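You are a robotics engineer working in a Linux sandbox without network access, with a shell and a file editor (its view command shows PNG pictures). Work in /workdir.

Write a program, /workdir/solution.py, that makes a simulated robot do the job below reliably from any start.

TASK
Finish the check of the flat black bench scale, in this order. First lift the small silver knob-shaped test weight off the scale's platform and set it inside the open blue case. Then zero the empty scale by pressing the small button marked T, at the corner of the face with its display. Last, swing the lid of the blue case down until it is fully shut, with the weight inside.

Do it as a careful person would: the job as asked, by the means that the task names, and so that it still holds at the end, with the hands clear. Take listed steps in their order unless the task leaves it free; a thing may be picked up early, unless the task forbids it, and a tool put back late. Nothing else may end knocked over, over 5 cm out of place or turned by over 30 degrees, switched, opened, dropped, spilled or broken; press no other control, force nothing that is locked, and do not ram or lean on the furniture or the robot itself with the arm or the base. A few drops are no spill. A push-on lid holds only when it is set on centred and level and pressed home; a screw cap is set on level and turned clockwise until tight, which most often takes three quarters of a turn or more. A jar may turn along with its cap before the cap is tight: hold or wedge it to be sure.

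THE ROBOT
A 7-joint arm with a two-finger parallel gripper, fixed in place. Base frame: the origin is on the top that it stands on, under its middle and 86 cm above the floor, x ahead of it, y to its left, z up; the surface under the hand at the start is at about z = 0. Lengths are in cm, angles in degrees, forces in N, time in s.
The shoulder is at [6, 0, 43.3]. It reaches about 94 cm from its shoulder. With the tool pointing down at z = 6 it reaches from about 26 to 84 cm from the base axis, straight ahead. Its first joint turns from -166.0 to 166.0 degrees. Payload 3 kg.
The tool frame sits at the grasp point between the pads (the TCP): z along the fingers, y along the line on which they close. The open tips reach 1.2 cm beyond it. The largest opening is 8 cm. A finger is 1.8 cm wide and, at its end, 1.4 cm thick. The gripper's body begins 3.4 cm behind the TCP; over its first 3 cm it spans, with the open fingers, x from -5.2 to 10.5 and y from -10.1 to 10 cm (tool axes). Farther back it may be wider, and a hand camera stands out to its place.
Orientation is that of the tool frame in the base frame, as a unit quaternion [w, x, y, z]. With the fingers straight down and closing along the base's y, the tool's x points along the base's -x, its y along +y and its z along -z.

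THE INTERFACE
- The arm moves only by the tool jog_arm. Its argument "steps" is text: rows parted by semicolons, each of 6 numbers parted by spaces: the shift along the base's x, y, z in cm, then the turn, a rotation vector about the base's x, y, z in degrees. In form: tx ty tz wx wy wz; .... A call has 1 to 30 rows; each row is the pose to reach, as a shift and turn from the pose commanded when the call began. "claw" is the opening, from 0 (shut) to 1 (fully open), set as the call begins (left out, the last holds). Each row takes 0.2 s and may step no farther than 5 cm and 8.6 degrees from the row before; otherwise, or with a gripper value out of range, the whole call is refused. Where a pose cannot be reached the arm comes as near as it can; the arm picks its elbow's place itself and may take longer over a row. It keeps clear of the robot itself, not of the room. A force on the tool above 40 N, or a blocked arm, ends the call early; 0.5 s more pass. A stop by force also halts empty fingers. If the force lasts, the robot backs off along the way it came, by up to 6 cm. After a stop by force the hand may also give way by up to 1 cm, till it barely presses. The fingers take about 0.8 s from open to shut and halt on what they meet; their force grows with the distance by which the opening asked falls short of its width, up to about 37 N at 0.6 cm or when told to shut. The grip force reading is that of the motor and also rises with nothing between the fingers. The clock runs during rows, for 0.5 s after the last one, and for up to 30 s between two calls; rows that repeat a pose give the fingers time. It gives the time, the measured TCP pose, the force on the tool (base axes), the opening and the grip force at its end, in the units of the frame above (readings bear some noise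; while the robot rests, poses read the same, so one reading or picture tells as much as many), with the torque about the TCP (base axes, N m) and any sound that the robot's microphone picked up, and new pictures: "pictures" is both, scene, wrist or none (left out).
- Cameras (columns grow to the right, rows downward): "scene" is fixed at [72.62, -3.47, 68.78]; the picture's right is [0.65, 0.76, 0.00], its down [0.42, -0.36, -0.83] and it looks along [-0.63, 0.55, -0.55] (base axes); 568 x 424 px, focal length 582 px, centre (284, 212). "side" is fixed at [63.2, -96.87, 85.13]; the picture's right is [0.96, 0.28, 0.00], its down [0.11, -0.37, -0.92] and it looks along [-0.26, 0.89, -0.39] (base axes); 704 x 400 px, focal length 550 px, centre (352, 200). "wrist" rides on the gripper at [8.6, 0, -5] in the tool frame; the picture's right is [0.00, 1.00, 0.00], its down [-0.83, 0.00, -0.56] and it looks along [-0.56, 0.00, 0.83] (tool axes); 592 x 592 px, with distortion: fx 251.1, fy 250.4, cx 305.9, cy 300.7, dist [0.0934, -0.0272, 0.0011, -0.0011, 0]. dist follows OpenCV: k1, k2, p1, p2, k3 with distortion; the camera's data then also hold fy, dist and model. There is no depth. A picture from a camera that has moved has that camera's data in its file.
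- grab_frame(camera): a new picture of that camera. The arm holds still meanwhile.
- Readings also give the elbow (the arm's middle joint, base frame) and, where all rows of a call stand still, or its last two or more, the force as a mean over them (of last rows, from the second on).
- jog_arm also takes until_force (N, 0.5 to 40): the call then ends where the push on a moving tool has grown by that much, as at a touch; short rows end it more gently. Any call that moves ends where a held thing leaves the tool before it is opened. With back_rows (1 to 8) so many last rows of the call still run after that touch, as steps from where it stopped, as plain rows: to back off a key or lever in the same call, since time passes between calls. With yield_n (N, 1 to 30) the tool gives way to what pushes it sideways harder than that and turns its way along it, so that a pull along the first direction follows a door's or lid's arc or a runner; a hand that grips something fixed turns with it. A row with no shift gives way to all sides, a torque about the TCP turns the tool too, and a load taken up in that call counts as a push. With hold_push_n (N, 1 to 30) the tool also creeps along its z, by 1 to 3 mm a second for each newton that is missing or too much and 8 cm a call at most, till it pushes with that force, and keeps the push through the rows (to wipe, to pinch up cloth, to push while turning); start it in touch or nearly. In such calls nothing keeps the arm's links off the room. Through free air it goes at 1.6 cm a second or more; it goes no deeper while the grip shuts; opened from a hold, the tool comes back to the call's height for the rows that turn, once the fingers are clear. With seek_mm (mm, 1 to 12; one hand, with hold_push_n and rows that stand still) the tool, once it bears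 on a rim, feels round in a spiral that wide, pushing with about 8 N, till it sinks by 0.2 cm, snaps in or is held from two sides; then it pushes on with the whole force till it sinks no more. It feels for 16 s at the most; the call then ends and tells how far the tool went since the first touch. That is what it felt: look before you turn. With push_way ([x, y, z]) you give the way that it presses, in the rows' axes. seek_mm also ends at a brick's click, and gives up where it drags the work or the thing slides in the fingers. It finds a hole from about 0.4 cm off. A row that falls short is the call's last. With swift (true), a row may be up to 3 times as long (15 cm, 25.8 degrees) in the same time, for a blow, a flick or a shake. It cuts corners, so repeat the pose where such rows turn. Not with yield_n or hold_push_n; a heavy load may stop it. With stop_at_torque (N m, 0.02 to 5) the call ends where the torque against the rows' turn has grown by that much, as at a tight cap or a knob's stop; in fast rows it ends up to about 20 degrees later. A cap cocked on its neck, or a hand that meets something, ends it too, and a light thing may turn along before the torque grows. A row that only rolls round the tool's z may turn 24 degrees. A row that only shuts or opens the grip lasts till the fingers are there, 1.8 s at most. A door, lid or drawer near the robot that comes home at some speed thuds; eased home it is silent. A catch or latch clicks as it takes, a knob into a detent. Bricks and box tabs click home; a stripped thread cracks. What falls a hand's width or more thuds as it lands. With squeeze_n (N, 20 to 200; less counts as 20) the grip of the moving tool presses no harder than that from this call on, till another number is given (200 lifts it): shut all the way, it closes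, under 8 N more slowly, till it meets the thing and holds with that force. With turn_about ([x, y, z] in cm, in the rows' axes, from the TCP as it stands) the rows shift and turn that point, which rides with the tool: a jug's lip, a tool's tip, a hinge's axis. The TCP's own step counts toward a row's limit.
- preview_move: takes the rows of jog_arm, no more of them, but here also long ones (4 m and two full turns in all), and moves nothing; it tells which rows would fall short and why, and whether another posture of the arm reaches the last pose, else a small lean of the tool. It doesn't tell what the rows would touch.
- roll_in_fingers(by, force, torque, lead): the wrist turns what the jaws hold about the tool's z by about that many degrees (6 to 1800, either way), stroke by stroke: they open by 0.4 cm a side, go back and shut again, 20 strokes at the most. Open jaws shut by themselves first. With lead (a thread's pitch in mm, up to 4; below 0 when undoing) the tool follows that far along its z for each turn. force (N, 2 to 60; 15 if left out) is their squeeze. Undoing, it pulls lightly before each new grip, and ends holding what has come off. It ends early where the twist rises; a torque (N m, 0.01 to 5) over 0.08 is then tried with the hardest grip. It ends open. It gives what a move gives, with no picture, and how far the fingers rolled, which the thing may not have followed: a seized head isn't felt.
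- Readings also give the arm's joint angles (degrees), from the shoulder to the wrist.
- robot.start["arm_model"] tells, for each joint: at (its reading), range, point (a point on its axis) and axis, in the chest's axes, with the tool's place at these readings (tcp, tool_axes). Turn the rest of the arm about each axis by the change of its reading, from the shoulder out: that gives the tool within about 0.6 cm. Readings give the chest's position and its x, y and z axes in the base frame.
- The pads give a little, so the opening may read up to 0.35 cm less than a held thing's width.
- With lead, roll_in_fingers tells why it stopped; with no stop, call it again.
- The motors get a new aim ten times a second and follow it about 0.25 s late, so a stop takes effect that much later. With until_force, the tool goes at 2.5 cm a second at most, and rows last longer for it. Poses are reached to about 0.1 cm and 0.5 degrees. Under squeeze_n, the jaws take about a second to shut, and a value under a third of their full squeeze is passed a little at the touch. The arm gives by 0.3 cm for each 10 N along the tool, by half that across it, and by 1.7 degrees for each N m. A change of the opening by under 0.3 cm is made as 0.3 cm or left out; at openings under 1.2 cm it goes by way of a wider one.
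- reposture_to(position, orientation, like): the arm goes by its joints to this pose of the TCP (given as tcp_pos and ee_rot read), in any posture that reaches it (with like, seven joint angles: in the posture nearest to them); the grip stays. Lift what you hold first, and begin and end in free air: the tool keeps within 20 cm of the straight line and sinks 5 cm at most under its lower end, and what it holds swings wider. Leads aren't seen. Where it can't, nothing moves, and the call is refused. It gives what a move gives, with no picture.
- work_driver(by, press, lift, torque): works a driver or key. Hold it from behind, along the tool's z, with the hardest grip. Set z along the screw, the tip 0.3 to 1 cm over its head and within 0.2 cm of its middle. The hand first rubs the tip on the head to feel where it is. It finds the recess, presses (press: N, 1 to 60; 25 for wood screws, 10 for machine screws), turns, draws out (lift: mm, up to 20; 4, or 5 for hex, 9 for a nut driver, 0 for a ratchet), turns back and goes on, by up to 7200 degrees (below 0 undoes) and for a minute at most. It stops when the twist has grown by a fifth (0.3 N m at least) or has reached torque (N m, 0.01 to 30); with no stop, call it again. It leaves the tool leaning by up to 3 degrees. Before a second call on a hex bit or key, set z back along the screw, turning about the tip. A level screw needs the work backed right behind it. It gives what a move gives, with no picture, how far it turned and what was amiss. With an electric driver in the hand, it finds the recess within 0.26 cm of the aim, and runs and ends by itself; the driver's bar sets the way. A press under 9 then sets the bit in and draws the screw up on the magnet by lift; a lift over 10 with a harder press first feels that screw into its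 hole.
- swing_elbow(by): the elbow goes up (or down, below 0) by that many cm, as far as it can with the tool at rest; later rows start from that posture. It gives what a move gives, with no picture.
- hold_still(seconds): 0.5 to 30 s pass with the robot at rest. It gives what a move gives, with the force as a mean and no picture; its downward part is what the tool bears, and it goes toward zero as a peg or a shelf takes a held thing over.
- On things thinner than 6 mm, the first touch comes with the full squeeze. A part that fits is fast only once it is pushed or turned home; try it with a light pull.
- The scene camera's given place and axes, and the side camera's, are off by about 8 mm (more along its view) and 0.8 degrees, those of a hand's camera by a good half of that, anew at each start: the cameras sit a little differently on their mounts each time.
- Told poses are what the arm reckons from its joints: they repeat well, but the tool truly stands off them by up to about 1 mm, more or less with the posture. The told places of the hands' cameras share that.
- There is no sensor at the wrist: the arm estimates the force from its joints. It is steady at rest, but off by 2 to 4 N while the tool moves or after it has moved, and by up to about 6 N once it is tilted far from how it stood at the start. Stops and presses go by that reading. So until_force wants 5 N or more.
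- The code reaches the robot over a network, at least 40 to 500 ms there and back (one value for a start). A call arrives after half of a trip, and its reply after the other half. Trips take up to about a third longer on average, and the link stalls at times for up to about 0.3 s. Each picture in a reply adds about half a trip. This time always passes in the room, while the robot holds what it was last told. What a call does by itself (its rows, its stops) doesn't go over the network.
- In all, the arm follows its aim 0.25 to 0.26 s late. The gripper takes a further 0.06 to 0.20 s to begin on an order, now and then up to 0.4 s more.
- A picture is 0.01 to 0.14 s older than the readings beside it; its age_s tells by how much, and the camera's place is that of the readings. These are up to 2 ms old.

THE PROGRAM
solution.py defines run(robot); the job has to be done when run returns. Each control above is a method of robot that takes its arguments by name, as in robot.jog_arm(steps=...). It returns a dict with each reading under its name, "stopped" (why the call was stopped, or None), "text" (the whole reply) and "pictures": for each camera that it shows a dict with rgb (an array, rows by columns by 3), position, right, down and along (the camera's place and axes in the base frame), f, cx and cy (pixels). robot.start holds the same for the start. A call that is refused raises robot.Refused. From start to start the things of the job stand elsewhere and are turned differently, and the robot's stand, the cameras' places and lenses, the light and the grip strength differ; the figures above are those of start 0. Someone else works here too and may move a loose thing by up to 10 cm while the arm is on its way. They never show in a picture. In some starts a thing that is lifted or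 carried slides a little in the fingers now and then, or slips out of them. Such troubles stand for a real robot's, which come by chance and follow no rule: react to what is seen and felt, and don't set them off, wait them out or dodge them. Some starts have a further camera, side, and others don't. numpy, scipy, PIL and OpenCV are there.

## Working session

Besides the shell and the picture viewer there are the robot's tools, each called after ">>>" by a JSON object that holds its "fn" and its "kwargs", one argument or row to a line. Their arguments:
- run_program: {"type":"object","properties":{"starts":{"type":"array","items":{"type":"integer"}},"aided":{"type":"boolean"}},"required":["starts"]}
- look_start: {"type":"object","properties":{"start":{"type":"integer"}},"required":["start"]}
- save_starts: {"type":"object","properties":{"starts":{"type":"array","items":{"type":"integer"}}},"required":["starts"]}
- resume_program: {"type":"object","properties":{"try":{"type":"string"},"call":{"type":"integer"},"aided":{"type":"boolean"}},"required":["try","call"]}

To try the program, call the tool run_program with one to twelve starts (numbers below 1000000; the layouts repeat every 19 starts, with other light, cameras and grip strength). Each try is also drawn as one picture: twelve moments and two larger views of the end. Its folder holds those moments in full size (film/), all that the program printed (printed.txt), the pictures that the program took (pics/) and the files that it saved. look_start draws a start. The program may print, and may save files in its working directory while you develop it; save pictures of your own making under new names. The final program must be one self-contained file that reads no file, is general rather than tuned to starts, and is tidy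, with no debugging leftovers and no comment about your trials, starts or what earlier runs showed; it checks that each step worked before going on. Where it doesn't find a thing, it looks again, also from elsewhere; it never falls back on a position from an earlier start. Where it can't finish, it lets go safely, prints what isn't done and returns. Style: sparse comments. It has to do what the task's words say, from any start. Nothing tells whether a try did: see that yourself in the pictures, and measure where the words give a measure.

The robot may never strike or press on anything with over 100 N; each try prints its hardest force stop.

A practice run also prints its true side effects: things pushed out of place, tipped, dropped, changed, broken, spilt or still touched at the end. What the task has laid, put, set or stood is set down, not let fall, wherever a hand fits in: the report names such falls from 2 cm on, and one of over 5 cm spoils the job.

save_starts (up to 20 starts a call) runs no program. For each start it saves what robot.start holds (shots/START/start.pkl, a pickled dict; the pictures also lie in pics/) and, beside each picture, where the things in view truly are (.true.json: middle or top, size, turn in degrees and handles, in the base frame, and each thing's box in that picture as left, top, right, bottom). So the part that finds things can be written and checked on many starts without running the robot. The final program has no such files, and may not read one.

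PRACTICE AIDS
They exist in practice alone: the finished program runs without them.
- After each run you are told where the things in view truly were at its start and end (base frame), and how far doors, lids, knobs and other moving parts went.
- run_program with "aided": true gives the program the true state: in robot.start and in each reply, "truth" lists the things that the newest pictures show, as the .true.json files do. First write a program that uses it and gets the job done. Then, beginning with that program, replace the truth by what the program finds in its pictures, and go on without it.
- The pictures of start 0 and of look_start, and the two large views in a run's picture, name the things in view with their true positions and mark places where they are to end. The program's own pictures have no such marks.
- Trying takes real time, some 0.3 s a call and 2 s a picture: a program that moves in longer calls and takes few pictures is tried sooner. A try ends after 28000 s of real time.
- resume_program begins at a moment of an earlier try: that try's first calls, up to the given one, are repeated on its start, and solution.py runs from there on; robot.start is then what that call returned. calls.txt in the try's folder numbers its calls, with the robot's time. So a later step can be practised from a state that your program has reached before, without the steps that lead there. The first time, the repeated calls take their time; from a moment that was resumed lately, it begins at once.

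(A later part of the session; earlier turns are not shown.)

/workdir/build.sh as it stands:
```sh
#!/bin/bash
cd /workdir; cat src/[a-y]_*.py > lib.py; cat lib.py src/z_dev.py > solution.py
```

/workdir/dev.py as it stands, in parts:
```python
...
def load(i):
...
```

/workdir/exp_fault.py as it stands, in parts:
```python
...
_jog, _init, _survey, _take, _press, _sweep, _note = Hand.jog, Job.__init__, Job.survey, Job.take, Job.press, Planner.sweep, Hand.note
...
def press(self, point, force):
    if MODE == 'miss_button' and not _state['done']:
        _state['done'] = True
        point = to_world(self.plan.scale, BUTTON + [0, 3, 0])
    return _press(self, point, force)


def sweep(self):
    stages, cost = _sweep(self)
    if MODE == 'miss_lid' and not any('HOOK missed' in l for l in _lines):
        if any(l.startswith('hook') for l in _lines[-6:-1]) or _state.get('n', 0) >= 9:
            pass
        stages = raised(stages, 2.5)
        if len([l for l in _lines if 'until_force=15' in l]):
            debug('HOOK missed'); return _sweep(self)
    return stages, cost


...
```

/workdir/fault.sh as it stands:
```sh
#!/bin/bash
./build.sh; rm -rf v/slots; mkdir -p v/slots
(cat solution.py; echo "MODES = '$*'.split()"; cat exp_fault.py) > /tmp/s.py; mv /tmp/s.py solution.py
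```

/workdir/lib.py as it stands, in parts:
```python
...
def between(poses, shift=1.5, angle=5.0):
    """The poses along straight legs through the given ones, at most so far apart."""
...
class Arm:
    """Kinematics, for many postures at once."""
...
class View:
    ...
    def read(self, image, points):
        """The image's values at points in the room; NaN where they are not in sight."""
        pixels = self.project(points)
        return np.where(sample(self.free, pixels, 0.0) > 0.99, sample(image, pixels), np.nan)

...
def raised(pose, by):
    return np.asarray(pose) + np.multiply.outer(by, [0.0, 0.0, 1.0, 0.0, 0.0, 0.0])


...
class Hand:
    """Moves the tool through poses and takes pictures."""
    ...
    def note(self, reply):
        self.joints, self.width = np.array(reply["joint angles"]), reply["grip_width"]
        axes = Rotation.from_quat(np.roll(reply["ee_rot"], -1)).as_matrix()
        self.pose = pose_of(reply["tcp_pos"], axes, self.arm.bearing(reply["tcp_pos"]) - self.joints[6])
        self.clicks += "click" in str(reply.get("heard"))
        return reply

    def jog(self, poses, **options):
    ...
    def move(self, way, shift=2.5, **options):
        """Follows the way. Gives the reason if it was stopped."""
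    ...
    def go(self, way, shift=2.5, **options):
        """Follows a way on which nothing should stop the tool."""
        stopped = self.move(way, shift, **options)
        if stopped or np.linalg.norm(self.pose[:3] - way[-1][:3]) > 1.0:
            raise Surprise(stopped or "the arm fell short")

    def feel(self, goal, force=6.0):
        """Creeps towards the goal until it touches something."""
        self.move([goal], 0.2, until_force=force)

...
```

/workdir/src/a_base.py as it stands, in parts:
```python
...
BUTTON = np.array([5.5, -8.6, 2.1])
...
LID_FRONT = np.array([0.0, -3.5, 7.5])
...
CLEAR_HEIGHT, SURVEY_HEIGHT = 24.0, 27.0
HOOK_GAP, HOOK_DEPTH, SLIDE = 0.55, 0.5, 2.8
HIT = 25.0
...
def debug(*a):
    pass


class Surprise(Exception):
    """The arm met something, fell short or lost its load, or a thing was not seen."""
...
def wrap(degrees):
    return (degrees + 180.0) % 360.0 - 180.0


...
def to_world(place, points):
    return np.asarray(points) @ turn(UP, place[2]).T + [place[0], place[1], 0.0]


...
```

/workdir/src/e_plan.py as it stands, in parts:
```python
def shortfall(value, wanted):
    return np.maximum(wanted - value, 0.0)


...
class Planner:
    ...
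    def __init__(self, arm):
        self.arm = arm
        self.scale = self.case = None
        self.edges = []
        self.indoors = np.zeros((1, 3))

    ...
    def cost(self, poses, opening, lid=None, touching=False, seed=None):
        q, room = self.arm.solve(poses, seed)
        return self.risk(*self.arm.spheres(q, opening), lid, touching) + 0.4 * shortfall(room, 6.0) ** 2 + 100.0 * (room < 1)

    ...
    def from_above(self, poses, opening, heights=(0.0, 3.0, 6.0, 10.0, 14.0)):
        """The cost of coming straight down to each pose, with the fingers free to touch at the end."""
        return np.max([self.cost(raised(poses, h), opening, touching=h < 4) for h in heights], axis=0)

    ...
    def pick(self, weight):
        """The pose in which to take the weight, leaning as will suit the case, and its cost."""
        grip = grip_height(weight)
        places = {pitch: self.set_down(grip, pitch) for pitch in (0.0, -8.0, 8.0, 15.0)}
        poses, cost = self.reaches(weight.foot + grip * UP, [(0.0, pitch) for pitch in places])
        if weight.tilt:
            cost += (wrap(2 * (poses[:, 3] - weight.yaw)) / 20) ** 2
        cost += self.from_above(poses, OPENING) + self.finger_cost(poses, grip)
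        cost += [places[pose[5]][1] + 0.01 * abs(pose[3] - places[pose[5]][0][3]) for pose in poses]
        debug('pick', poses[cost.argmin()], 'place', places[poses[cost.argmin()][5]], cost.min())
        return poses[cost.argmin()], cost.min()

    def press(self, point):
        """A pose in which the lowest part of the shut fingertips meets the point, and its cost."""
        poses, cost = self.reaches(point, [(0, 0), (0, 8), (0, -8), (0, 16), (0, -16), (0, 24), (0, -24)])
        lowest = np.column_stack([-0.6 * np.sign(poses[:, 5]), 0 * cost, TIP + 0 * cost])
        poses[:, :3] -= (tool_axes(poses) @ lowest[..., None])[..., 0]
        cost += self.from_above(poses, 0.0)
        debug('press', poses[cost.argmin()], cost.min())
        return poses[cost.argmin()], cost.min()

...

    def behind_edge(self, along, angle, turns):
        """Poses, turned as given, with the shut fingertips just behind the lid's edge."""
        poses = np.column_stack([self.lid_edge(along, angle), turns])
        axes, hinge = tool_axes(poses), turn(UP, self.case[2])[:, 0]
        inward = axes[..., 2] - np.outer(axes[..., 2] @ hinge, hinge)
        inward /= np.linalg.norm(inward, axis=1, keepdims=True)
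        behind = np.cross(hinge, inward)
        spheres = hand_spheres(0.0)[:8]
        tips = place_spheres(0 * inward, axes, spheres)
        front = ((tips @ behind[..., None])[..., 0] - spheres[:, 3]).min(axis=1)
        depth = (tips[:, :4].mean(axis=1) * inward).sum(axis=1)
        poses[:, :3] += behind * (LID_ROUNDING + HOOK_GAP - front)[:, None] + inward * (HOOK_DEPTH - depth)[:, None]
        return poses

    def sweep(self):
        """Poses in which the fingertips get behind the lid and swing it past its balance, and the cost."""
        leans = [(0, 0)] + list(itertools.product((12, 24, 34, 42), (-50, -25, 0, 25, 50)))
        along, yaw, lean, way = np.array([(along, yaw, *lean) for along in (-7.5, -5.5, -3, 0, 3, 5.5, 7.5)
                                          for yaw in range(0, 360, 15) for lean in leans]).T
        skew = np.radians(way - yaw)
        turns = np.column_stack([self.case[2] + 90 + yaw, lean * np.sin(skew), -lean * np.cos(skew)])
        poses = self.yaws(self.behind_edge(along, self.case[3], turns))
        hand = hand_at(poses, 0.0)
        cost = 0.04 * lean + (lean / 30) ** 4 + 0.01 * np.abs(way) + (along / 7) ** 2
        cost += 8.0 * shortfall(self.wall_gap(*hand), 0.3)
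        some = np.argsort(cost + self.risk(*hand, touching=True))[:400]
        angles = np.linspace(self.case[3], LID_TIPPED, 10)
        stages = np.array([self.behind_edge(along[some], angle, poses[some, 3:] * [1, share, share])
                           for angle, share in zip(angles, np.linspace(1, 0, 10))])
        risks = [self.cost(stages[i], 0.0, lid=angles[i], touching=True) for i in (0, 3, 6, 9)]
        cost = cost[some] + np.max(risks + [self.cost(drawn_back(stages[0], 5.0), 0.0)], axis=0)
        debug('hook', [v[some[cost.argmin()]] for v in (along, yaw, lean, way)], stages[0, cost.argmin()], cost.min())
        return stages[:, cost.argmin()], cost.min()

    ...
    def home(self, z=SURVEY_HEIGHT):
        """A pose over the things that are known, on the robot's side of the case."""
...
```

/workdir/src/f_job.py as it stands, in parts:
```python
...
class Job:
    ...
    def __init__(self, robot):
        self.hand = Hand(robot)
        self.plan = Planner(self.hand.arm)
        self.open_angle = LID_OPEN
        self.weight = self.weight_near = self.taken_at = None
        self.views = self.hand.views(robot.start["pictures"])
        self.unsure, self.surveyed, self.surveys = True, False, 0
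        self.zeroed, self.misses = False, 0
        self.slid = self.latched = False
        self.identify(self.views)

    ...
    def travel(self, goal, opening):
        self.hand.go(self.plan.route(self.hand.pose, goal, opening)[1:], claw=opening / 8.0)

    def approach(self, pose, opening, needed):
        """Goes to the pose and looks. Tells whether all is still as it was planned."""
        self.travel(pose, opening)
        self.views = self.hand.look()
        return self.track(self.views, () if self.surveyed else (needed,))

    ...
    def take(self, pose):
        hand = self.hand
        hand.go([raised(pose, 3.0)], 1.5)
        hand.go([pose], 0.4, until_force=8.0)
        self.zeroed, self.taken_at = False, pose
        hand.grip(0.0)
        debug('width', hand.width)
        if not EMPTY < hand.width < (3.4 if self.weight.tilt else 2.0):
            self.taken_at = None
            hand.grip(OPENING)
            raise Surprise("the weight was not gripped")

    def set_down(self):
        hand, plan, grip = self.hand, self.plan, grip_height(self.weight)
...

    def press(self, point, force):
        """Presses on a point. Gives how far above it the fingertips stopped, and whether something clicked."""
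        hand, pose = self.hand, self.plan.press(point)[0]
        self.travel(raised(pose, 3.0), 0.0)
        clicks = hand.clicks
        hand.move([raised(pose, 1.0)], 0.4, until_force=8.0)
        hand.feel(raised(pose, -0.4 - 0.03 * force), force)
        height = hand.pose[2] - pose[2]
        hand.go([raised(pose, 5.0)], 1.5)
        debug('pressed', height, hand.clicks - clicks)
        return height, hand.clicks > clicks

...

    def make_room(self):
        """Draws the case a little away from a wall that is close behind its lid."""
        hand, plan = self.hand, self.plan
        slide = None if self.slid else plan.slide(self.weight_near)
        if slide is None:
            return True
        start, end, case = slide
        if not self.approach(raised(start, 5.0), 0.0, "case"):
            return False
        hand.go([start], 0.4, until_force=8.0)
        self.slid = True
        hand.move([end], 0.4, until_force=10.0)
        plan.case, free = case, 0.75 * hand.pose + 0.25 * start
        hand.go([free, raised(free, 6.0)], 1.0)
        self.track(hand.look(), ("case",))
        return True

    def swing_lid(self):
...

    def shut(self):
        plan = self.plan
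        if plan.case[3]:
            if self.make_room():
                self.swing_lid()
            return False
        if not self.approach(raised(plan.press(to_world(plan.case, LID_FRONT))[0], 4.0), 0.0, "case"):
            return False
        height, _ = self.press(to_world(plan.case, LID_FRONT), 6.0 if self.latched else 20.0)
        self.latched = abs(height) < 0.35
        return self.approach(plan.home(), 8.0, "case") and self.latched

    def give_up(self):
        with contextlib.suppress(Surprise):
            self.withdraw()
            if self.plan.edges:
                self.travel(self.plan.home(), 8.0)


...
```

```bash
cd /workdir && grep -n "#7[6-9]\|#8[0-9]" runs/011_start66/debug.txt | cut -c1-150; cat > exp_back.py <<'EOF'


def run(robot):
    import pickle, re
    np.set_printoptions(precision=2, suppress=True, linewidth=200)
    log = pickle.load(open('/workdir/runs/011_start66/log.pkl', 'rb'))
    hand = Hand.__new__(Hand); hand.robot, hand.arm, hand.clicks = robot, Arm(log[0][2]), 0
    hand.note(robot.start)
    p = hand.pose.copy(); p[2] = 8.7
    hand.move([raised(p, 1.0)], 0.4, until_force=8.0)
    hand.feel(raised(p, -0.6), 6.0)
    for k in range(3):
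        r = hand.jog(between([hand.pose, hand.pose + [0.7, 0.85, 0, 0, 0, 0]], 0.3)[1:], pictures='both'); T = {t['name']: t for t in r['truth']}; lid = T['lunch box lid']
        print(hand.pose, lid['pivot'], lid['now'], r['ft_force'], r['stopped'])
    hand.go([raised(hand.pose, 5)])
EOF
cat lib.py exp_back.py > solution.py
```

```text
162:  #76 jog_arm 156.60 1 claw=0.0 [38.88, 41.8, 11.71] 0.03 F [1.8, 1.5, 0.3] [ 40  32  10 128 -16  20  18] 
163:  #77 jog_arm 158.40 6 until_force=8.0 [38.89, 41.87, 9.7] 0.03 F [1.0, 1.3, 2.0] [ 41  36   9 127 -17  18  19] 
164:  #78 jog_arm 160.70 8 until_force=6.0 [39.0, 41.85, 8.72] 0.03 F [0.1, 0.6, -0.8] [ 41  37   9 126 -17  18  19] stopped in row 8: the force on th
165:  #79 jog_arm 162.10 4 [38.87, 41.76, 13.64] 0.03 F [1.3, 0.6, -0.7] [ 38  30  12 129 -15  23  17] 
168:  #80 jog_arm 164.30 8 claw=1.0 [25.54, 42.09, 27.01] 8.01 F [0.1, 0.8, 0.0] [ 38   2  27 144  -1  35   1] 
169:  #81 jog_arm 165.30 2 pictures=both [25.61, 42.12, 26.98] 8.01 F [0.1, 0.7, 0.0] [ 38   2  27 144  -1  35   1] 
170:  #82 grab_frame None 1 None None F None [] 
```

>>> {"fn": "resume_program", "kwargs": {
  "try": "011_start66",
  "call": 76,
  "aided": true
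}}

```text
start 66: the program ran to its end; ended at 166 s after 6 calls; force stops 0; side effects: none; picture: runs/016_start66/film.png
truly, at the start (base frame, cm): cabinet knob middle [8.6, 37.3, 3.2], turned -66.0 degrees; lunch box top [43.7, 48.4, 0.4], turned -40.0 degrees; tint scale tare button middle [25.4, 38.0, 1.9], slid to -0.0 (shut 0.0, open 0.2); lunch box lid middle [50.8, 57.0, 11.0], turned to 105.0 degrees (shut 0.0, open 105.0); electrical tape roll middle [28.3, 28.3, 1.0], turned -135.0 degrees
truly, at the end (base frame, cm): cabinet knob middle [41.1, 44.6, 1.8], turned -65.0 degrees; tint scale tare button middle [25.4, 38.0, 1.9], slid to -0.0 (shut 0.0, open 0.2); lunch box lid middle [41.0, 44.8, 6.7], turned to -0.0 degrees (shut 0.0, open 105.0); lunch box middle [41.2, 45.0, 2.2], turned -39.0 degrees; electrical tape roll middle [28.3, 28.3, 1.0], turned -135.0 degrees; tint scale middle [15.4, 40.2, 0.9], turned 45.0 degrees
truly, parts that move: tint scale tare button slides from 0 (shut) to 2 (open) mm: -0 at the start, -0 to -0 on the way, -0 at the end; lunch box lid turns from 0 (shut) to 105 (open) degrees: 105 at the start, -0 to 105 on the way, -0 at the end
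[39.56 42.68  8.68 45.13  0.19 -0.17] [45.5, 50.4, 4.5] -0.0 [0.1, 0.3, -0.4] None
[40.27 43.48  8.68 45.13  0.15 -0.06] [45.5, 50.4, 4.5] -0.0 [-1.4, -1.1, 0.2] None
[40.96 44.4   8.69 45.13  0.19 -0.17] [45.6, 50.5, 4.5] -0.0 [0.5, 0.7, 0.2] None
```

```bash
cd /workdir && sed -i "s/, 0.3)\[1:\], pictures='both')/, 0.3)[1:], pictures='both', hold_push_n=8.0)/" exp_back.py && grep -n hold_push exp_back.py | cut -c1-160 && cat lib.py exp_back.py > solution.py
```

```text
13:        r = hand.jog(between([hand.pose, hand.pose + [0.7, 0.85, 0, 0, 0, 0]], 0.3)[1:], pictures='both', hold_push_n=8.0); T = {t['name']: t for t in r['tru
```

>>> {"fn": "resume_program", "kwargs": {
  "try": "011_start66",
  "call": 76,
  "aided": true
}}

```text
start 66: the program ran to its end; ended at 166 s after 6 calls; force stops 0; side effects: none; picture: runs/017_start66/film.png
truly, at the start (base frame, cm): cabinet knob middle [8.6, 37.3, 3.2], turned -66.0 degrees; lunch box top [43.7, 48.4, 0.4], turned -40.0 degrees; tint scale tare button middle [25.4, 38.0, 1.9], slid to -0.0 (shut 0.0, open 0.2); lunch box lid middle [50.8, 57.0, 11.0], turned to 105.0 degrees (shut 0.0, open 105.0); electrical tape roll middle [28.3, 28.3, 1.0], turned -135.0 degrees
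truly, at the end (base frame, cm): tint scale tare button middle [25.4, 38.0, 1.9], slid to -0.0 (shut 0.0, open 0.2); lunch box lid middle [42.8, 46.9, 6.7], turned to -0.0 degrees (shut 0.0, open 105.0); lunch box middle [42.9, 47.1, 2.2], turned -39.0 degrees; electrical tape roll middle [28.3, 28.3, 1.0], turned -135.0 degrees; tint scale middle [15.4, 40.2, 0.9], turned 45.0 degrees
truly, parts that move: tint scale tare button slides from 0 (shut) to 2 (open) mm: -0 at the start, -0 to -0 on the way, -0 at the end; lunch box lid turns from 0 (shut) to 105 (open) degrees: 105 at the start, -0 to 105 on the way, -0 at the end
[39.61 42.71  8.67 45.18  0.04 -0.11] [46.1, 51.1, 4.5] -0.0 [-2.0, -1.6, 8.2] None
[40.26 43.54  8.7  45.18  0.04 -0.11] [46.7, 51.8, 4.5] -0.0 [-2.6, -3.0, 9.4] None
[40.93 44.37  8.69 45.18  0.04 -0.11] [47.4, 52.6, 4.5] -0.0 [-2.0, -1.3, 7.2] None
```

```bash
cd /workdir && sed -n '/^pressed/,$p' runs/011_start57/debug.txt | sed -n '14,52p' | cut -c1-190; echo ------; grep -n "^scale\|^case" runs/011_start59/debug.txt | cut -c1-100; echo -----; grep -n "^weight\|SURP\|knob" runs/011_start68/debug.txt | tail -8 | cut -c1-200;  echo -----; grep -n "^weight\|SURP\|knob" runs/011_start61/debug.txt | cut -c1-200
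```

```text
  #41 jog_arm 105.80 16 claw=0.0 [29.1, 57.65, 24.03] 0.00 F [1.5, 0.5, -0.5] [ 38  31  32 111 -23  44  -4] 
  #42 jog_arm 109.60 16 claw=0.0 [18.59, 56.21, 23.82] 0.00 F [1.4, -0.5, 1.4] [ 26  33  52 120 -38  45 -85] 
  #43 jog_arm 110.60 2 pictures=both [18.61, 56.2, 23.82] 0.00 F [1.3, -0.5, 1.5] [ 26  33  52 120 -38  45 -85] 
  #44 grab_frame None 1 None None F None [] 
case [ 33.36  58.21  96.94 104.78] [0.8, 0.2]
scale [15.32 40.13 45.08] [0.88]
hook [np.float64(0.0), np.float64(0.0), np.float64(0.0), np.float64(0.0)] [ 18.64  56.42  16.35 186.94   0.    -0.  ] 0.00
route 0 0.00
  #45 jog_arm 112.50 1 claw=0.0 [18.56, 56.41, 23.83] 0.00 F [1.5, 0.6, 1.5] [ 27  34  52 119 -38  46 -84] 
  #46 jog_arm 115.80 13 until_force=7.0 [18.71, 56.42, 18.86] 0.00 F [-0.4, -0.7, -1.3] [ 31  39  46 118 -43  41 -82] 
  #47 jog_arm 120.00 18 until_force=15.0 [22.68, 56.92, 20.04] 0.00 F [0.4, 0.5, 4.6] [ 28  39  46 116 -42  43 -86] 
      TRUE lunch box lid ([26.3, 57.4, 4.5], 99.1, None, None)
  #48 jog_arm 124.20 18 until_force=15.0 [26.53, 57.35, 19.52] 0.00 F [1.1, 2.3, 1.6] [ 27  42  45 112 -42  45 -90] 
      TRUE cabinet knob ([28.1, 57.3, 2.3], None, 23, -178.0)
      TRUE lunch box ([32.7, 58.2, 2.8], None, None, 97.0)
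      TRUE lunch box lid ([24.6, 57.1, 3.8], 54.1, None, None)
  #49 jog_arm 128.20 17 until_force=15.0 [29.89, 57.81, 18.11] 0.00 F [0.7, -0.3, 1.7] [ 27  45  43 107 -42  46 -93] 
      TRUE cabinet knob ([27.9, 57.3, 2.4], None, 28, -178.0)
      TRUE lunch box ([32.4, 58.1, 3.3], None, None, 97.0)
      TRUE lunch box lid ([24.3, 57.1, 3.6], 33.1, None, None)
  #50 jog_arm 129.20 2 [29.91, 57.78, 22.08] 0.00 F [1.0, 0.0, 1.6] [ 25  41  46 108 -39  49 -95]  heard: click
      TRUE cabinet knob ([28.6, 57.4, 1.8], None, 0, -177.0)
      TRUE lunch box ([32.9, 58.2, 0.4], None, None, 97.0)
      TRUE lunch box lid ([25.9, 57.3, 4.5], -0.0, None, None)
  #51 jog_arm 130.20 2 pictures=both [29.91, 57.79, 22.04] 0.00 F [1.1, -0.2, 1.7] [ 25  41  46 108 -39  49 -95] 
  #52 grab_frame None 1 None None F None [] 
case [32.71 58.01 97.27  0.  ] [0.15, 0.69]
scale [15.2  40.05 44.95] [0.88]
press [36.18 58.45  8.7  60.    0.    0.  ] 0.03
route 0 0.45
  #53 jog_arm 135.50 19 claw=0.0 [36.2, 58.48, 12.69] 0.00 F [0.4, -0.9, 0.2] [ 46  47  18  99 -22  38  16] 
  #54 jog_arm 136.50 2 pictures=both [36.2, 58.47, 12.7] 0.00 F [0.4, -0.9, 0.0] [ 46  47  18  99 -22  38  16] 
  #55 grab_frame None 1 None None F None [] 
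case [32.72 57.97 97.39  0.  ] [0.18, 0.59]
scale [15.32 40.14 45.04] [0.9]
press [36.19 58.42  8.7  60.    0.    0.  ] 0.03
route 0 0.01
  #56 jog_arm 138.20 1 claw=0.0 [36.11, 58.38, 11.74] 0.00 F [0.4, 0.2, 0.2] [ 46  48  18  99 -22  37  16] 
  #57 jog_arm 140.00 6 until_force=8.0 [36.22, 58.44, 9.64] 0.00 F [1.2, 0.0, 0.9] [ 47  50  17  98 -23  35  17] 
------
22:case [ 39.59  47.59  46.47 104.76] [0.76, 0.44]
23:scale [15.41 33.34 44.51] [0.85]
33:case [ 39.61  47.69  46.56 104.76] [0.73, 0.44]
34:scale [15.54 33.16 44.77] [0.58, 0.58]
43:case [ 39.63  47.84  45.87 104.76] [0.58, 0.33]
44:scale [15.25 33.32 44.78] [0.82]
55:case [ 39.62  47.87  46.13 104.76] [0.65, 0.24]
56:scale [15.24 33.32 44.81] [0.83]
62:case [ 39.66  47.67  46.83 104.76] [0.76, 0.3]
63:scale [15.39 33.31 44.77] [0.82]
74:case [ 39.59  47.88  46.04 104.76] [0.65, 0.23]
75:scale [15.24 33.32 44.8 ] [0.83]
83:case [ 39.46  47.83  46.01 104.76] [0.78, 0.1]
84:scale [15.24 33.32 44.76] [0.89]
97:case [39.34 48.01 46.16  0.  ] [0.16, 0.52, 0.1, 0.52]
98:scale [15.22 33.32 44.64] [0.82]
103:case [39.37 48.05 45.84  0.  ] [0.22, 0.5, 0.1, 0.5]
104:scale [15.25 33.31 44.79] [0.89]
116:case [39.64 47.65 46.27  0.  ] [0.19, 0.71]
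117:scale [15.25 33.29 44.6 ] [0.92]
-----
47:      TRUE cabinet knob ([35.5, 54.0, 4.6], None, 0, 41.0)
49:      TRUE cabinet knob ([40.9, 48.7, 7.0], None, 0, 67.0)
51:      TRUE cabinet knob ([40.9, 48.7, 1.8], None, 0, 67.0)
59:SURPRISE the weight did not arrive over the case
75:weight (0.83, [41.1, 48.8, 0.4], 0.0, 0.0) (0.23, [51.5, 33.6, 0.4], 115.0, 320.0) (0.21, [54.9, 36.5, 0.0], 115.0, 320.0)
97:weight (0.35, [41.1, 49.1, 0.4], 115.0, 220.0) (0.16, [29.0, 42.4, 0.0], 115.0, 220.0) (0.16, [52.3, 49.5, 0.0], 0.0, 0.0)
98:SURPRISE the weight was not seen
113:weight (0.8, [41.2, 48.8, 0.4], 0.0, 0.0) (0.24, [51.5, 33.9, 0.4], 115.0, 320.0) (0.22, [48.8, 31.7, 0.0], 115.0, 260.0)
-----
1:      TRUE cabinet knob ([20.4, 44.9, 3.2], None, 0, 10.0)
20:weight (0.75, [20.4, 45.0, 1.8], 0.0, 0.0) (0.2, [14.2, 51.4, 1.8], 0.0, 0.0) (0.2, [18.6, 27.9, 1.8], 115.0, 160.0)
28:weight (0.54, [20.5, 45.0, 1.8], 0.0, 0.0) (0.18, [14.5, 49.8, 1.8], 115.0, 260.0) (0.18, [25.0, 38.2, 1.8], 115.0, 20.0)
32:      TRUE cabinet knob ([20.5, 44.8, 3.2], None, 0, -1.0)
35:      TRUE cabinet knob ([20.5, 44.9, 4.4], None, 0, -1.0)
43:      TRUE cabinet knob ([24.0, 52.9, 7.0], None, 0, -24.0)
45:      TRUE cabinet knob ([21.0, 49.6, 1.2], None, 115, 57.0)
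54:SURPRISE the weight did not arrive over the case
69:weight (0.39, [21.2, 48.8, 0.0], 115.0, 100.0) (0.23, [55.7, 31.9, 0.0], 115.0, 120.0) (0.2, [22.7, 78.0, 0.0], 115.0, 80.0)
77:weight (0.34, [21.8, 39.1, 1.8], 115.0, 340.0) (0.24, [22.2, 46.2, 1.8], 115.0, 40.0) (0.2, [23.2, 47.1, 0.0], 115.0, 20.0)
78:SURPRISE the weight was not seen
92:weight (0.42, [21.2, 48.8, 0.0], 115.0, 100.0) (0.2, [22.9, 78.1, 0.0], 115.0, 80.0) (0.19, [38.0, 66.8, 0.0], 115.0, 0.0)
100:weight (0.32, [21.4, 48.8, 0.0], 115.0, 100.0) (0.22, [16.2, 51.9, 1.8], 115.0, 200.0) (0.2, [15.9, 53.7, 0.0], 115.0, 80.0)
104:      TRUE cabinet knob ([21.5, 49.4, 1.2], None, 114, 44.0)
107:      TRUE cabinet knob ([21.4, 49.4, 4.3], None, 114, 44.0)
115:      TRUE cabinet knob ([23.4, 54.1, 6.8], None, 114, -47.0)
117:      TRUE cabinet knob ([23.2, 56.1, 6.8], None, 114, -137.0)
119:      TRUE cabinet knob ([27.8, 62.7, 4.3], None, 114, 139.0)
125:      TRUE cabinet knob ([27.8, 62.8, 3.0], None, 114, 140.0)
127:      TRUE cabinet knob ([27.7, 62.8, 1.6], None, 114, 140.0)
130:      TRUE cabinet knob ([27.7, 62.9, 1.6], None, 115, 137.0)
138:weight (0.37, [28.8, 62.8, 0.4], 115.0, 180.0) (0.13, [41.7, 61.7, 0.0], 115.0, 340.0) (0.06, [37.1, 61.1, 0.0], 115.0, 200.0)
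159:weight (0.39, [28.8, 62.8, 0.4], 115.0, 180.0) (0.13, [38.9, 65.1, 0.0], 115.0, 140.0) (0.13, [40.8, 62.6, 0.0], 115.0, 40.0)
```

```bash
cd /workdir && python3 - <<'EOF'
import pickle,glob
print([d for d in sorted(glob.glob('runs/*/log.pkl')) if 'side' not in pickle.load(open(d,'rb'))[0][2]['pictures'] and 'start59' not in d])
def sub(p,a,b):
    s=open(p).read(); assert s.count(a)==1,(p,a); open(p,'w').write(s.replace(a,b))
sub('src/a_base.py','HOOK_GAP, HOOK_DEPTH, SLIDE = 0.55, 0.5, 2.8','HOOK_GAP, SLIDE = 0.55, 2.8')
p='src/e_plan.py'
sub(p,'''    def behind_edge(self, along, angle, turns):
        """Poses, turned as given, with the shut fingertips just behind the lid's edge."""
''','''    def behind_edge(self, along, angle, turns):
        """Poses, turned as given, with the shut fingertips just behind the lid's edge.

        They reach less deep as the lid rises, so that their friction does not drag the case.
        """
        wanted = np.interp(self.case[3] - angle, [0.0, 30.0], [1.2, 0.3])
''')
sub(p,'(HOOK_DEPTH - depth)','(wanted - depth)')
sub(p,'zip(angles, np.linspace(1, 0, 10))','zip(angles, np.interp(range(10), [2, 9], [1, 0]))')
sub(p,'''    def press(self, point):
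        """A pose in which the lowest part of the shut fingertips meets the point, and its cost."""''','''    def press(self, point, drag=np.zeros(6)):
        """A pose in which the lowest part of the shut fingertips meets the point, with room to drag it."""''')
sub(p,'''        cost += self.from_above(poses, 0.0)
        debug('press', poses[cost.argmin()], cost.min())
        return poses[cost.argmin()], cost.min()''','''        cost += np.maximum(self.from_above(poses, 0.0), self.from_above(poses + drag, 0.0))
        debug('press', poses[cost.argmin()], cost.min())
        return poses[cost.argmin()]''')
sub(p,'''            cost += (wrap(2 * (poses[:, 3] - weight.yaw)) / 20) ** 2
''','''            cost += np.minimum((wrap(2 * (poses[:, 3] - weight.yaw)) / 20) ** 2, 8.0 + 0 * cost)
        for failed in self.failed_picks:
            if np.linalg.norm(failed[:2] - weight.foot[:2]) < 2.0:
                cost += 0.3 * shortfall(np.abs(wrap(2 * (poses[:, 3] - failed[3]))) / 2, 40.0)
'''.replace('8.0 + 0 * cost','8.0'))
sub(p,'''        self.edges = []
''','''        self.edges, self.failed_picks = [], []
''')
p='src/f_job.py'
sub(p,'''        hand.go([raised(pose, 3.0)], 1.5)
        hand.go([pose], 0.4, until_force=8.0)
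''','''        self.plan.failed_picks.append(pose)
        hand.go([raised(pose, 3.0)], 1.5)
        hand.go([pose], 0.4, until_force=8.0)
''')
sub(p,'''            raise Surprise("the weight was not gripped")
''','''            raise Surprise("the weight was not gripped")
        self.plan.failed_picks.clear()
''')
s=open(p).read()
a=s.index('    def press(self, point, force):'); b=s.index('    def make_room')
s=s[:a]+'''    def press(self, pose, force):
        """Presses down into a pose. Gives how far above it the fingertips stopped."""
        hand = self.hand
        self.travel(raised(pose, 3.0), 0.0)
        hand.move([raised(pose, 1.0)], 0.4, until_force=8.0)
        hand.feel(raised(pose, -0.4 - 0.03 * force), force)
        debug('pressed', hand.pose[2] - pose[2])
        return hand.pose[2] - pose[2]

    def tare(self):
        hand, plan = self.hand, self.plan
        if not self.zeroed and self.approach(raised(plan.press(to_world(plan.scale, BUTTON)), 6.0), 0.0, "scale"):
            clicks = hand.clicks
            self.press(plan.press(to_world(plan.scale, BUTTON)), min(6.0 + 3.0 * self.misses, 15.0))
            hand.go([raised(hand.pose, 5.0)], 1.5)
            self.zeroed = hand.clicks > clicks
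            if not self.zeroed:
                self.misses += 1
                raise Surprise("the button did not click")
        return self.zeroed

'''+s[b:]
a=s.index('    def shut(self):'); b=s.index('    def give_up')
s=s[:a]+'''    def press_lid(self):
        """Feels whether the lid is right down, and takes the case back if it has been drawn from its place."""
        hand, plan = self.hand, self.plan
        back = np.r_[self.case_stood - plan.case[:2], np.zeros(4)]
        back *= np.linalg.norm(back) > 2.0
        if not self.approach(raised(plan.press(to_world(plan.case, LID_FRONT), back), 4.0), 0.0, "case"):
            return False
        height = self.press(plan.press(to_world(plan.case, LID_FRONT), back), 6.0 if self.latched else 20.0)
        self.latched = abs(height) < 0.35
        if self.latched and back.any():
            hand.move([hand.pose + back], 0.3, hold_push_n=8.0)
            plan.case = plan.case + back[:4]
        hand.go([raised(hand.pose, 5.0)], 1.5)
        return self.latched

    def shut(self):
        plan = self.plan
        if self.case_stood is None:
            self.case_stood = plan.case[:2]
        if not plan.case[3]:
            return self.press_lid() and self.approach(plan.home(), 8.0, "case") and not plan.case[3]
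        if self.make_room():
            self.swing_lid()
        return False

'''+s[b:]
s=s.replace('self.weight = self.weight_near = self.taken_at = None','self.weight = self.weight_near = self.taken_at = self.case_stood = None')
open(p,'w').write(s)
EOF
./build.sh; cat t_plan.py; grep -n "press" exp_fault.py
```

```text
from dev import *; import lib as L, time, sys
def tg(P,poses,op,lid=None,touching=True):
    q,room=P.arm.solve(np.atleast_2d(poses)); c,r=P.arm.spheres(q,op); f=12 if touching else 0; gap=(P.distances(c[:,f:],lid)-r[f:]).min(); l=L.to_local(P.scale,c)
    return '[gap %.1f wall %.1f room %.0f]'%(gap,min((40.7-l[...,0]-r).min(),(27.3-l[...,1]-r).min()),room.min())
def setup(i):
    s,T=load(i); arm=L.Arm(s); ts,tc=truths(T); P=L.Planner(arm); P.scale,P.case=ts,tc
    R=L.turn(L.UP,ts[2]); c=np.r_[ts[:2],0]
    P.edges=[(R[:,0],R[:,0]@c+35.2,True),(R[:,1],R[:,1]@c+25.1,True),(-R[:,1],-R[:,1]@c+28.5,False)]
    P.indoors=np.vstack(P.things())
    return s,T,P
def plan(P,w,name):
    t=time.time(); tc=P.case.copy(); g=L.grip_height(w)
    pick,c=P.pick(w); place,_=P.set_down(g,pick[5])
    way=P.carry_route(P.carried(pick,g),place,g)
    pr,c2=P.press(L.to_world(P.scale,L.BUTTON)); sl=P.slide(place)
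    if sl is not None:
        print('   slide',L.to_local(tc,sl[0][:3]),tg(P,sl[0],0),tg(P,sl[1],0)); P.case=sl[2]
    S,c3=P.sweep(); h=S[0]; al=L.to_local(P.case,h[:3])[0].round(1)
    sw=[tg(P,S[i],0,a) for i,a in ((0,105),(9,52))]; P.case=tc
    print(name,'pick p%.0f'%pick[5],tg(P,pick,5),'place',L.to_local(tc,place[:3])[:2],'%.0f'%L.wrap(place[3]-tc[2]-90),tg(P,place,5),'%.0f'%c,'carry',len(way),'z%.0f'%max(w[2] for w in way),tg(P,L.between(way),1.5,touching=True),
      '\n     press p%.0f'%pr[5],tg(P,pr,0),'hook',al,'%.0f'%L.wrap(h[3]-tc[2]-90),h[4:].round(),*sw,'%.0f'%c3,'t%.0f'%(time.time()-t))
if __name__=='__main__':
  for i in map(int,sys.argv[1:]):
    s,T,P=setup(i); plan(P,L.Weight(1,np.r_[T['cabinet knob']['centre'][:2],1.8],0,0),i)
12:_jog, _init, _survey, _take, _press, _sweep, _note = Hand.jog, Job.__init__, Job.survey, Job.take, Job.press, Planner.sweep, Hand.note
64:def press(self, point, force):
68:    return _press(self, point, force)
82:Job.__init__, Hand.jog, Job.survey, Job.take, Job.press, Planner.sweep = init, jog, survey, take, press, sweepTraceback (most recent call last):
  File "<stdin>", line 2, in <module>
KeyError: 2
```

```bash
cd /workdir && cat > ed.py <<'EOF'
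def sub(p,a,b):
    s=open(p).read(); assert s.count(a)==1,(p,a,s.count(a)); open(p,'w').write(s.replace(a,b))
def cut(p,a,b,new):
    s=open(p).read(); i=s.index(a); j=s.index(b,i); open(p,'w').write(s[:i]+new+s[j:])
EOF
python3 - <<'EOF'
from ed import *
sub('src/a_base.py','HOOK_GAP, HOOK_DEPTH, SLIDE = 0.55, 0.5, 2.8','HOOK_GAP, SLIDE = 0.55, 2.8')
p='src/e_plan.py'
sub(p,'''        """Poses, turned as given, with the shut fingertips just behind the lid's edge."""
''','''        """Poses, turned as given, with the shut fingertips just behind the lid's edge.

        They reach less deep as the lid rises, so that their friction does not drag the case.
        """
        wanted = np.interp(self.case[3] - angle, [0.0, 30.0], [1.2, 0.3])
''')
sub(p,'(HOOK_DEPTH - depth)','(wanted - depth)')
sub(p,'zip(angles, np.linspace(1, 0, 10))','zip(angles, np.interp(range(10), [2, 9], [1, 0]))')
sub(p,'''    def press(self, point):
        """A pose in which the lowest part of the shut fingertips meets the point, and its cost."""''','''    def press(self, point, drag=0.0):
        """A pose in which the lowest part of the shut fingertips meets the point, with room to drag it."""''')
sub(p,'''        cost += self.from_above(poses, 0.0)
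        debug('press', poses[cost.argmin()], cost.min())
        return poses[cost.argmin()], cost.min()''','''        cost += np.maximum(self.from_above(poses, 0.0), self.from_above(poses + drag, 0.0))
        debug('press', poses[cost.argmin()], cost.min())
        return poses[cost.argmin()]''')
sub(p,'''            cost += (wrap(2 * (poses[:, 3] - weight.yaw)) / 20) ** 2
''','''            cost += np.minimum((wrap(2 * (poses[:, 3] - weight.yaw)) / 20) ** 2, 8.0)
        for failed in self.failed_picks:
            if np.linalg.norm(failed[:2] - weight.foot[:2]) < 2.0:
                cost += 0.3 * shortfall(np.abs(wrap(2 * (poses[:, 3] - failed[3]))) / 2, 40.0)
''')
sub(p,'''        self.edges = []
''','''        self.edges, self.failed_picks = [], []
''')
p='src/f_job.py'
sub(p,'''        hand.go([raised(pose, 3.0)], 1.5)
        hand.go([pose], 0.4, until_force=8.0)
''','''        self.plan.failed_picks.append(pose)
        hand.go([raised(pose, 3.0)], 1.5)
        hand.go([pose], 0.4, until_force=8.0)
''')
sub(p,'''            raise Surprise("the weight was not gripped")
''','''            raise Surprise("the weight was not gripped")
        self.plan.failed_picks.clear()
''')
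cut(p,'    def press(self, point, force):','    def make_room','''    def press(self, pose, force):
        """Presses down into a pose. Gives how far above it the fingertips stopped."""
        hand = self.hand
        self.travel(raised(pose, 3.0), 0.0)
        hand.move([raised(pose, 1.0)], 0.4, until_force=8.0)
        hand.feel(raised(pose, -0.4 - 0.03 * force), force)
        debug('pressed', hand.pose[2] - pose[2], hand.clicks)
        return hand.pose[2] - pose[2]

    def tare(self):
        hand, plan = self.hand, self.plan
        if not self.zeroed and self.approach(raised(plan.press(to_world(plan.scale, BUTTON)), 6.0), 0.0, "scale"):
            clicks = hand.clicks
            self.press(plan.press(to_world(plan.scale, BUTTON)), min(6.0 + 3.0 * self.misses, 15.0))
            hand.go([raised(hand.pose, 5.0)], 1.5)
            self.zeroed = hand.clicks > clicks
            if not self.zeroed:
                self.misses += 1
                raise Surprise("the button did not click")
        return self.zeroed

''')
cut(p,'    def shut(self):','    def give_up','''    def press_lid(self):
        """Feels whether the lid is right down, and takes the case back if it has been drawn from its place."""
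        hand, plan = self.hand, self.plan
        back = np.r_[self.case_stood - plan.case[:2], np.zeros(4)]
        back *= np.linalg.norm(back) > 2.0
        if not self.approach(raised(plan.press(to_world(plan.case, LID_FRONT), back), 4.0), 0.0, "case"):
            return False
        height = self.press(plan.press(to_world(plan.case, LID_FRONT), back), 6.0 if self.latched else 20.0)
        self.latched = abs(height) < 0.35
        if self.latched and back.any():
            hand.move([hand.pose + back], 0.3, hold_push_n=8.0)
            plan.case = plan.case + back[:4]
        hand.go([raised(hand.pose, 5.0)], 1.5)
        return self.latched

    def shut(self):
        plan = self.plan
        if self.case_stood is None:
            self.case_stood = plan.case[:2]
        if not plan.case[3]:
            return self.press_lid() and self.approach(plan.home(), 8.0, "case") and not plan.case[3]
        if self.make_room():
            self.swing_lid()
        return False

''')
sub(p,'self.weight = self.weight_near = self.taken_at = None','self.weight = self.weight_near = self.taken_at = self.case_stood = None')
sub('t_plan.py','pr,c2=P.press','pr=P.press')
sub('exp_fault.py','''def press(self, point, force):''','''def press(self, pose, force):''')
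sub('exp_fault.py','''        point = to_world(self.plan.scale, BUTTON + [0, 3, 0])
    return _press(self, point, force)''','''        pose = self.plan.press(to_world(self.plan.scale, BUTTON + [0, 3, 0]))
    return _press(self, pose, force)''')
sub('exp_fault.py','stages = raised(stages, 2.5)','stages = raised(stages, 6.0)')
EOF
./build.sh; export OMP_NUM_THREADS=1 OPENBLAS_NUM_THREADS=1; python3 t_plan.py {0..18} | grep -o "slide.*\|^[0-9]* \|hook.*" | paste -sd' ' | sed 's/ t[0-9] /\n/g'; ls runs/0{05,06,07,08,11}_*/pics/000_side.png 2>/dev/null | wc -l; ls -d runs/0{05,06,07,08,11}_* | wc -l
```

```text
0    hook 0.0 0 [ 0. -0.] [gap 1.9 wall 9.2 room 54] [gap 2.8 wall 9.1 room 62] 0
  slide [-0.  -4.   3.8] [gap 2.8 wall 14.0 room 48] [gap 2.8 wall 13.8 room 43] 1    hook 5.5 -15 [ -4. -24.] [gap 1.8 wall 5.6 room 40] [gap 2.8 wall 14.8 room 53] 3
2    hook -3.0 0 [ 0. -0.] [gap 1.9 wall 6.5 room 58] [gap 2.7 wall 6.2 room 50] 0
3    hook 0.0 0 [ 0. -0.] [gap 1.9 wall 17.4 room 42] [gap 2.8 wall 7.6 room 60] 0
4    hook 3.0 0 [ 0. -0.] [gap 1.9 wall 1.5 room 45] [gap 2.7 wall 6.9 room 35] 1
5    hook 3.0 -15 [ 0. -0.] [gap 1.7 wall 21.0 room 15] [gap 2.6 wall 12.3 room 21] 1
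6    hook 0.0 0 [ 0. -0.] [gap 1.9 wall 19.1 room 34] [gap 2.8 wall 7.6 room 42] 0
  slide [-0.  -4.   3.8] [gap 2.8 wall 6.0 room 46] [gap 2.8 wall 5.5 room 41] 7    hook 7.5 15 [ -9. -33.] [gap 1.9 wall 3.8 room 18] [gap 2.4 wall 12.1 room 45] 5
8    hook -5.5 15 [-0. -0.] [gap 1.9 wall 1.9 room 48] [gap 2.8 wall 9.4 room 63] 1
  slide [-0.  -4.   3.8] [gap 2.8 wall 13.5 room 51] [gap 2.8 wall 17.8 room 45] 9    hook -7.5 0 [ 14. -31.] [gap 1.9 wall 1.2 room 42] [gap 2.7 wall 9.6 room 62] 5
10    hook 7.5 0 [-10. -22.] [gap 2.0 wall 5.6 room 35] [gap 2.7 wall 14.1 room 51] 3
11    hook -0.0 0 [ 0. -0.] [gap 1.9 wall 21.2 room 17] [gap 2.8 wall 10.0 room 20] 0
12    hook 3.0 0 [ 0. -0.] [gap 1.9 wall 3.8 room 43] [gap 2.7 wall 8.9 room 33] 1
  slide [-0.  -4.   3.8] [gap 2.8 wall 3.7 room 49] [gap 2.8 wall 3.2 room 50] 13    hook 7.5 0 [-14. -31.] [gap 1.9 wall 1.4 room 24] [gap 2.7 wall 9.8 room 58] 5
14    hook 0.0 -0 [ 0. -0.] [gap 1.9 wall 8.6 room 52] [gap 2.8 wall 6.7 room 60] 0
15    hook -3.0 0 [ 0. -0.] [gap 1.9 wall 2.7 room 53] [gap 2.7 wall 6.4 room 63] 0
16    hook 0.0 -0 [ 0. -0.] [gap 1.9 wall 19.3 room 31] [gap 2.8 wall 7.8 room 33] 0
17    hook -3.0 0 [ 0. -0.] [gap 1.9 wall 3.4 room 60] [gap 2.7 wall 7.7 room 55] 0
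18    hook 0.0 0 [ 0. -0.] [gap 1.9 wall 8.5 room 36] [gap 2.8 wall 5.2 room 41] 0 t1
48
48
```

```bash
cd /workdir && ./fault.sh noside
```

```text
(no output)
```

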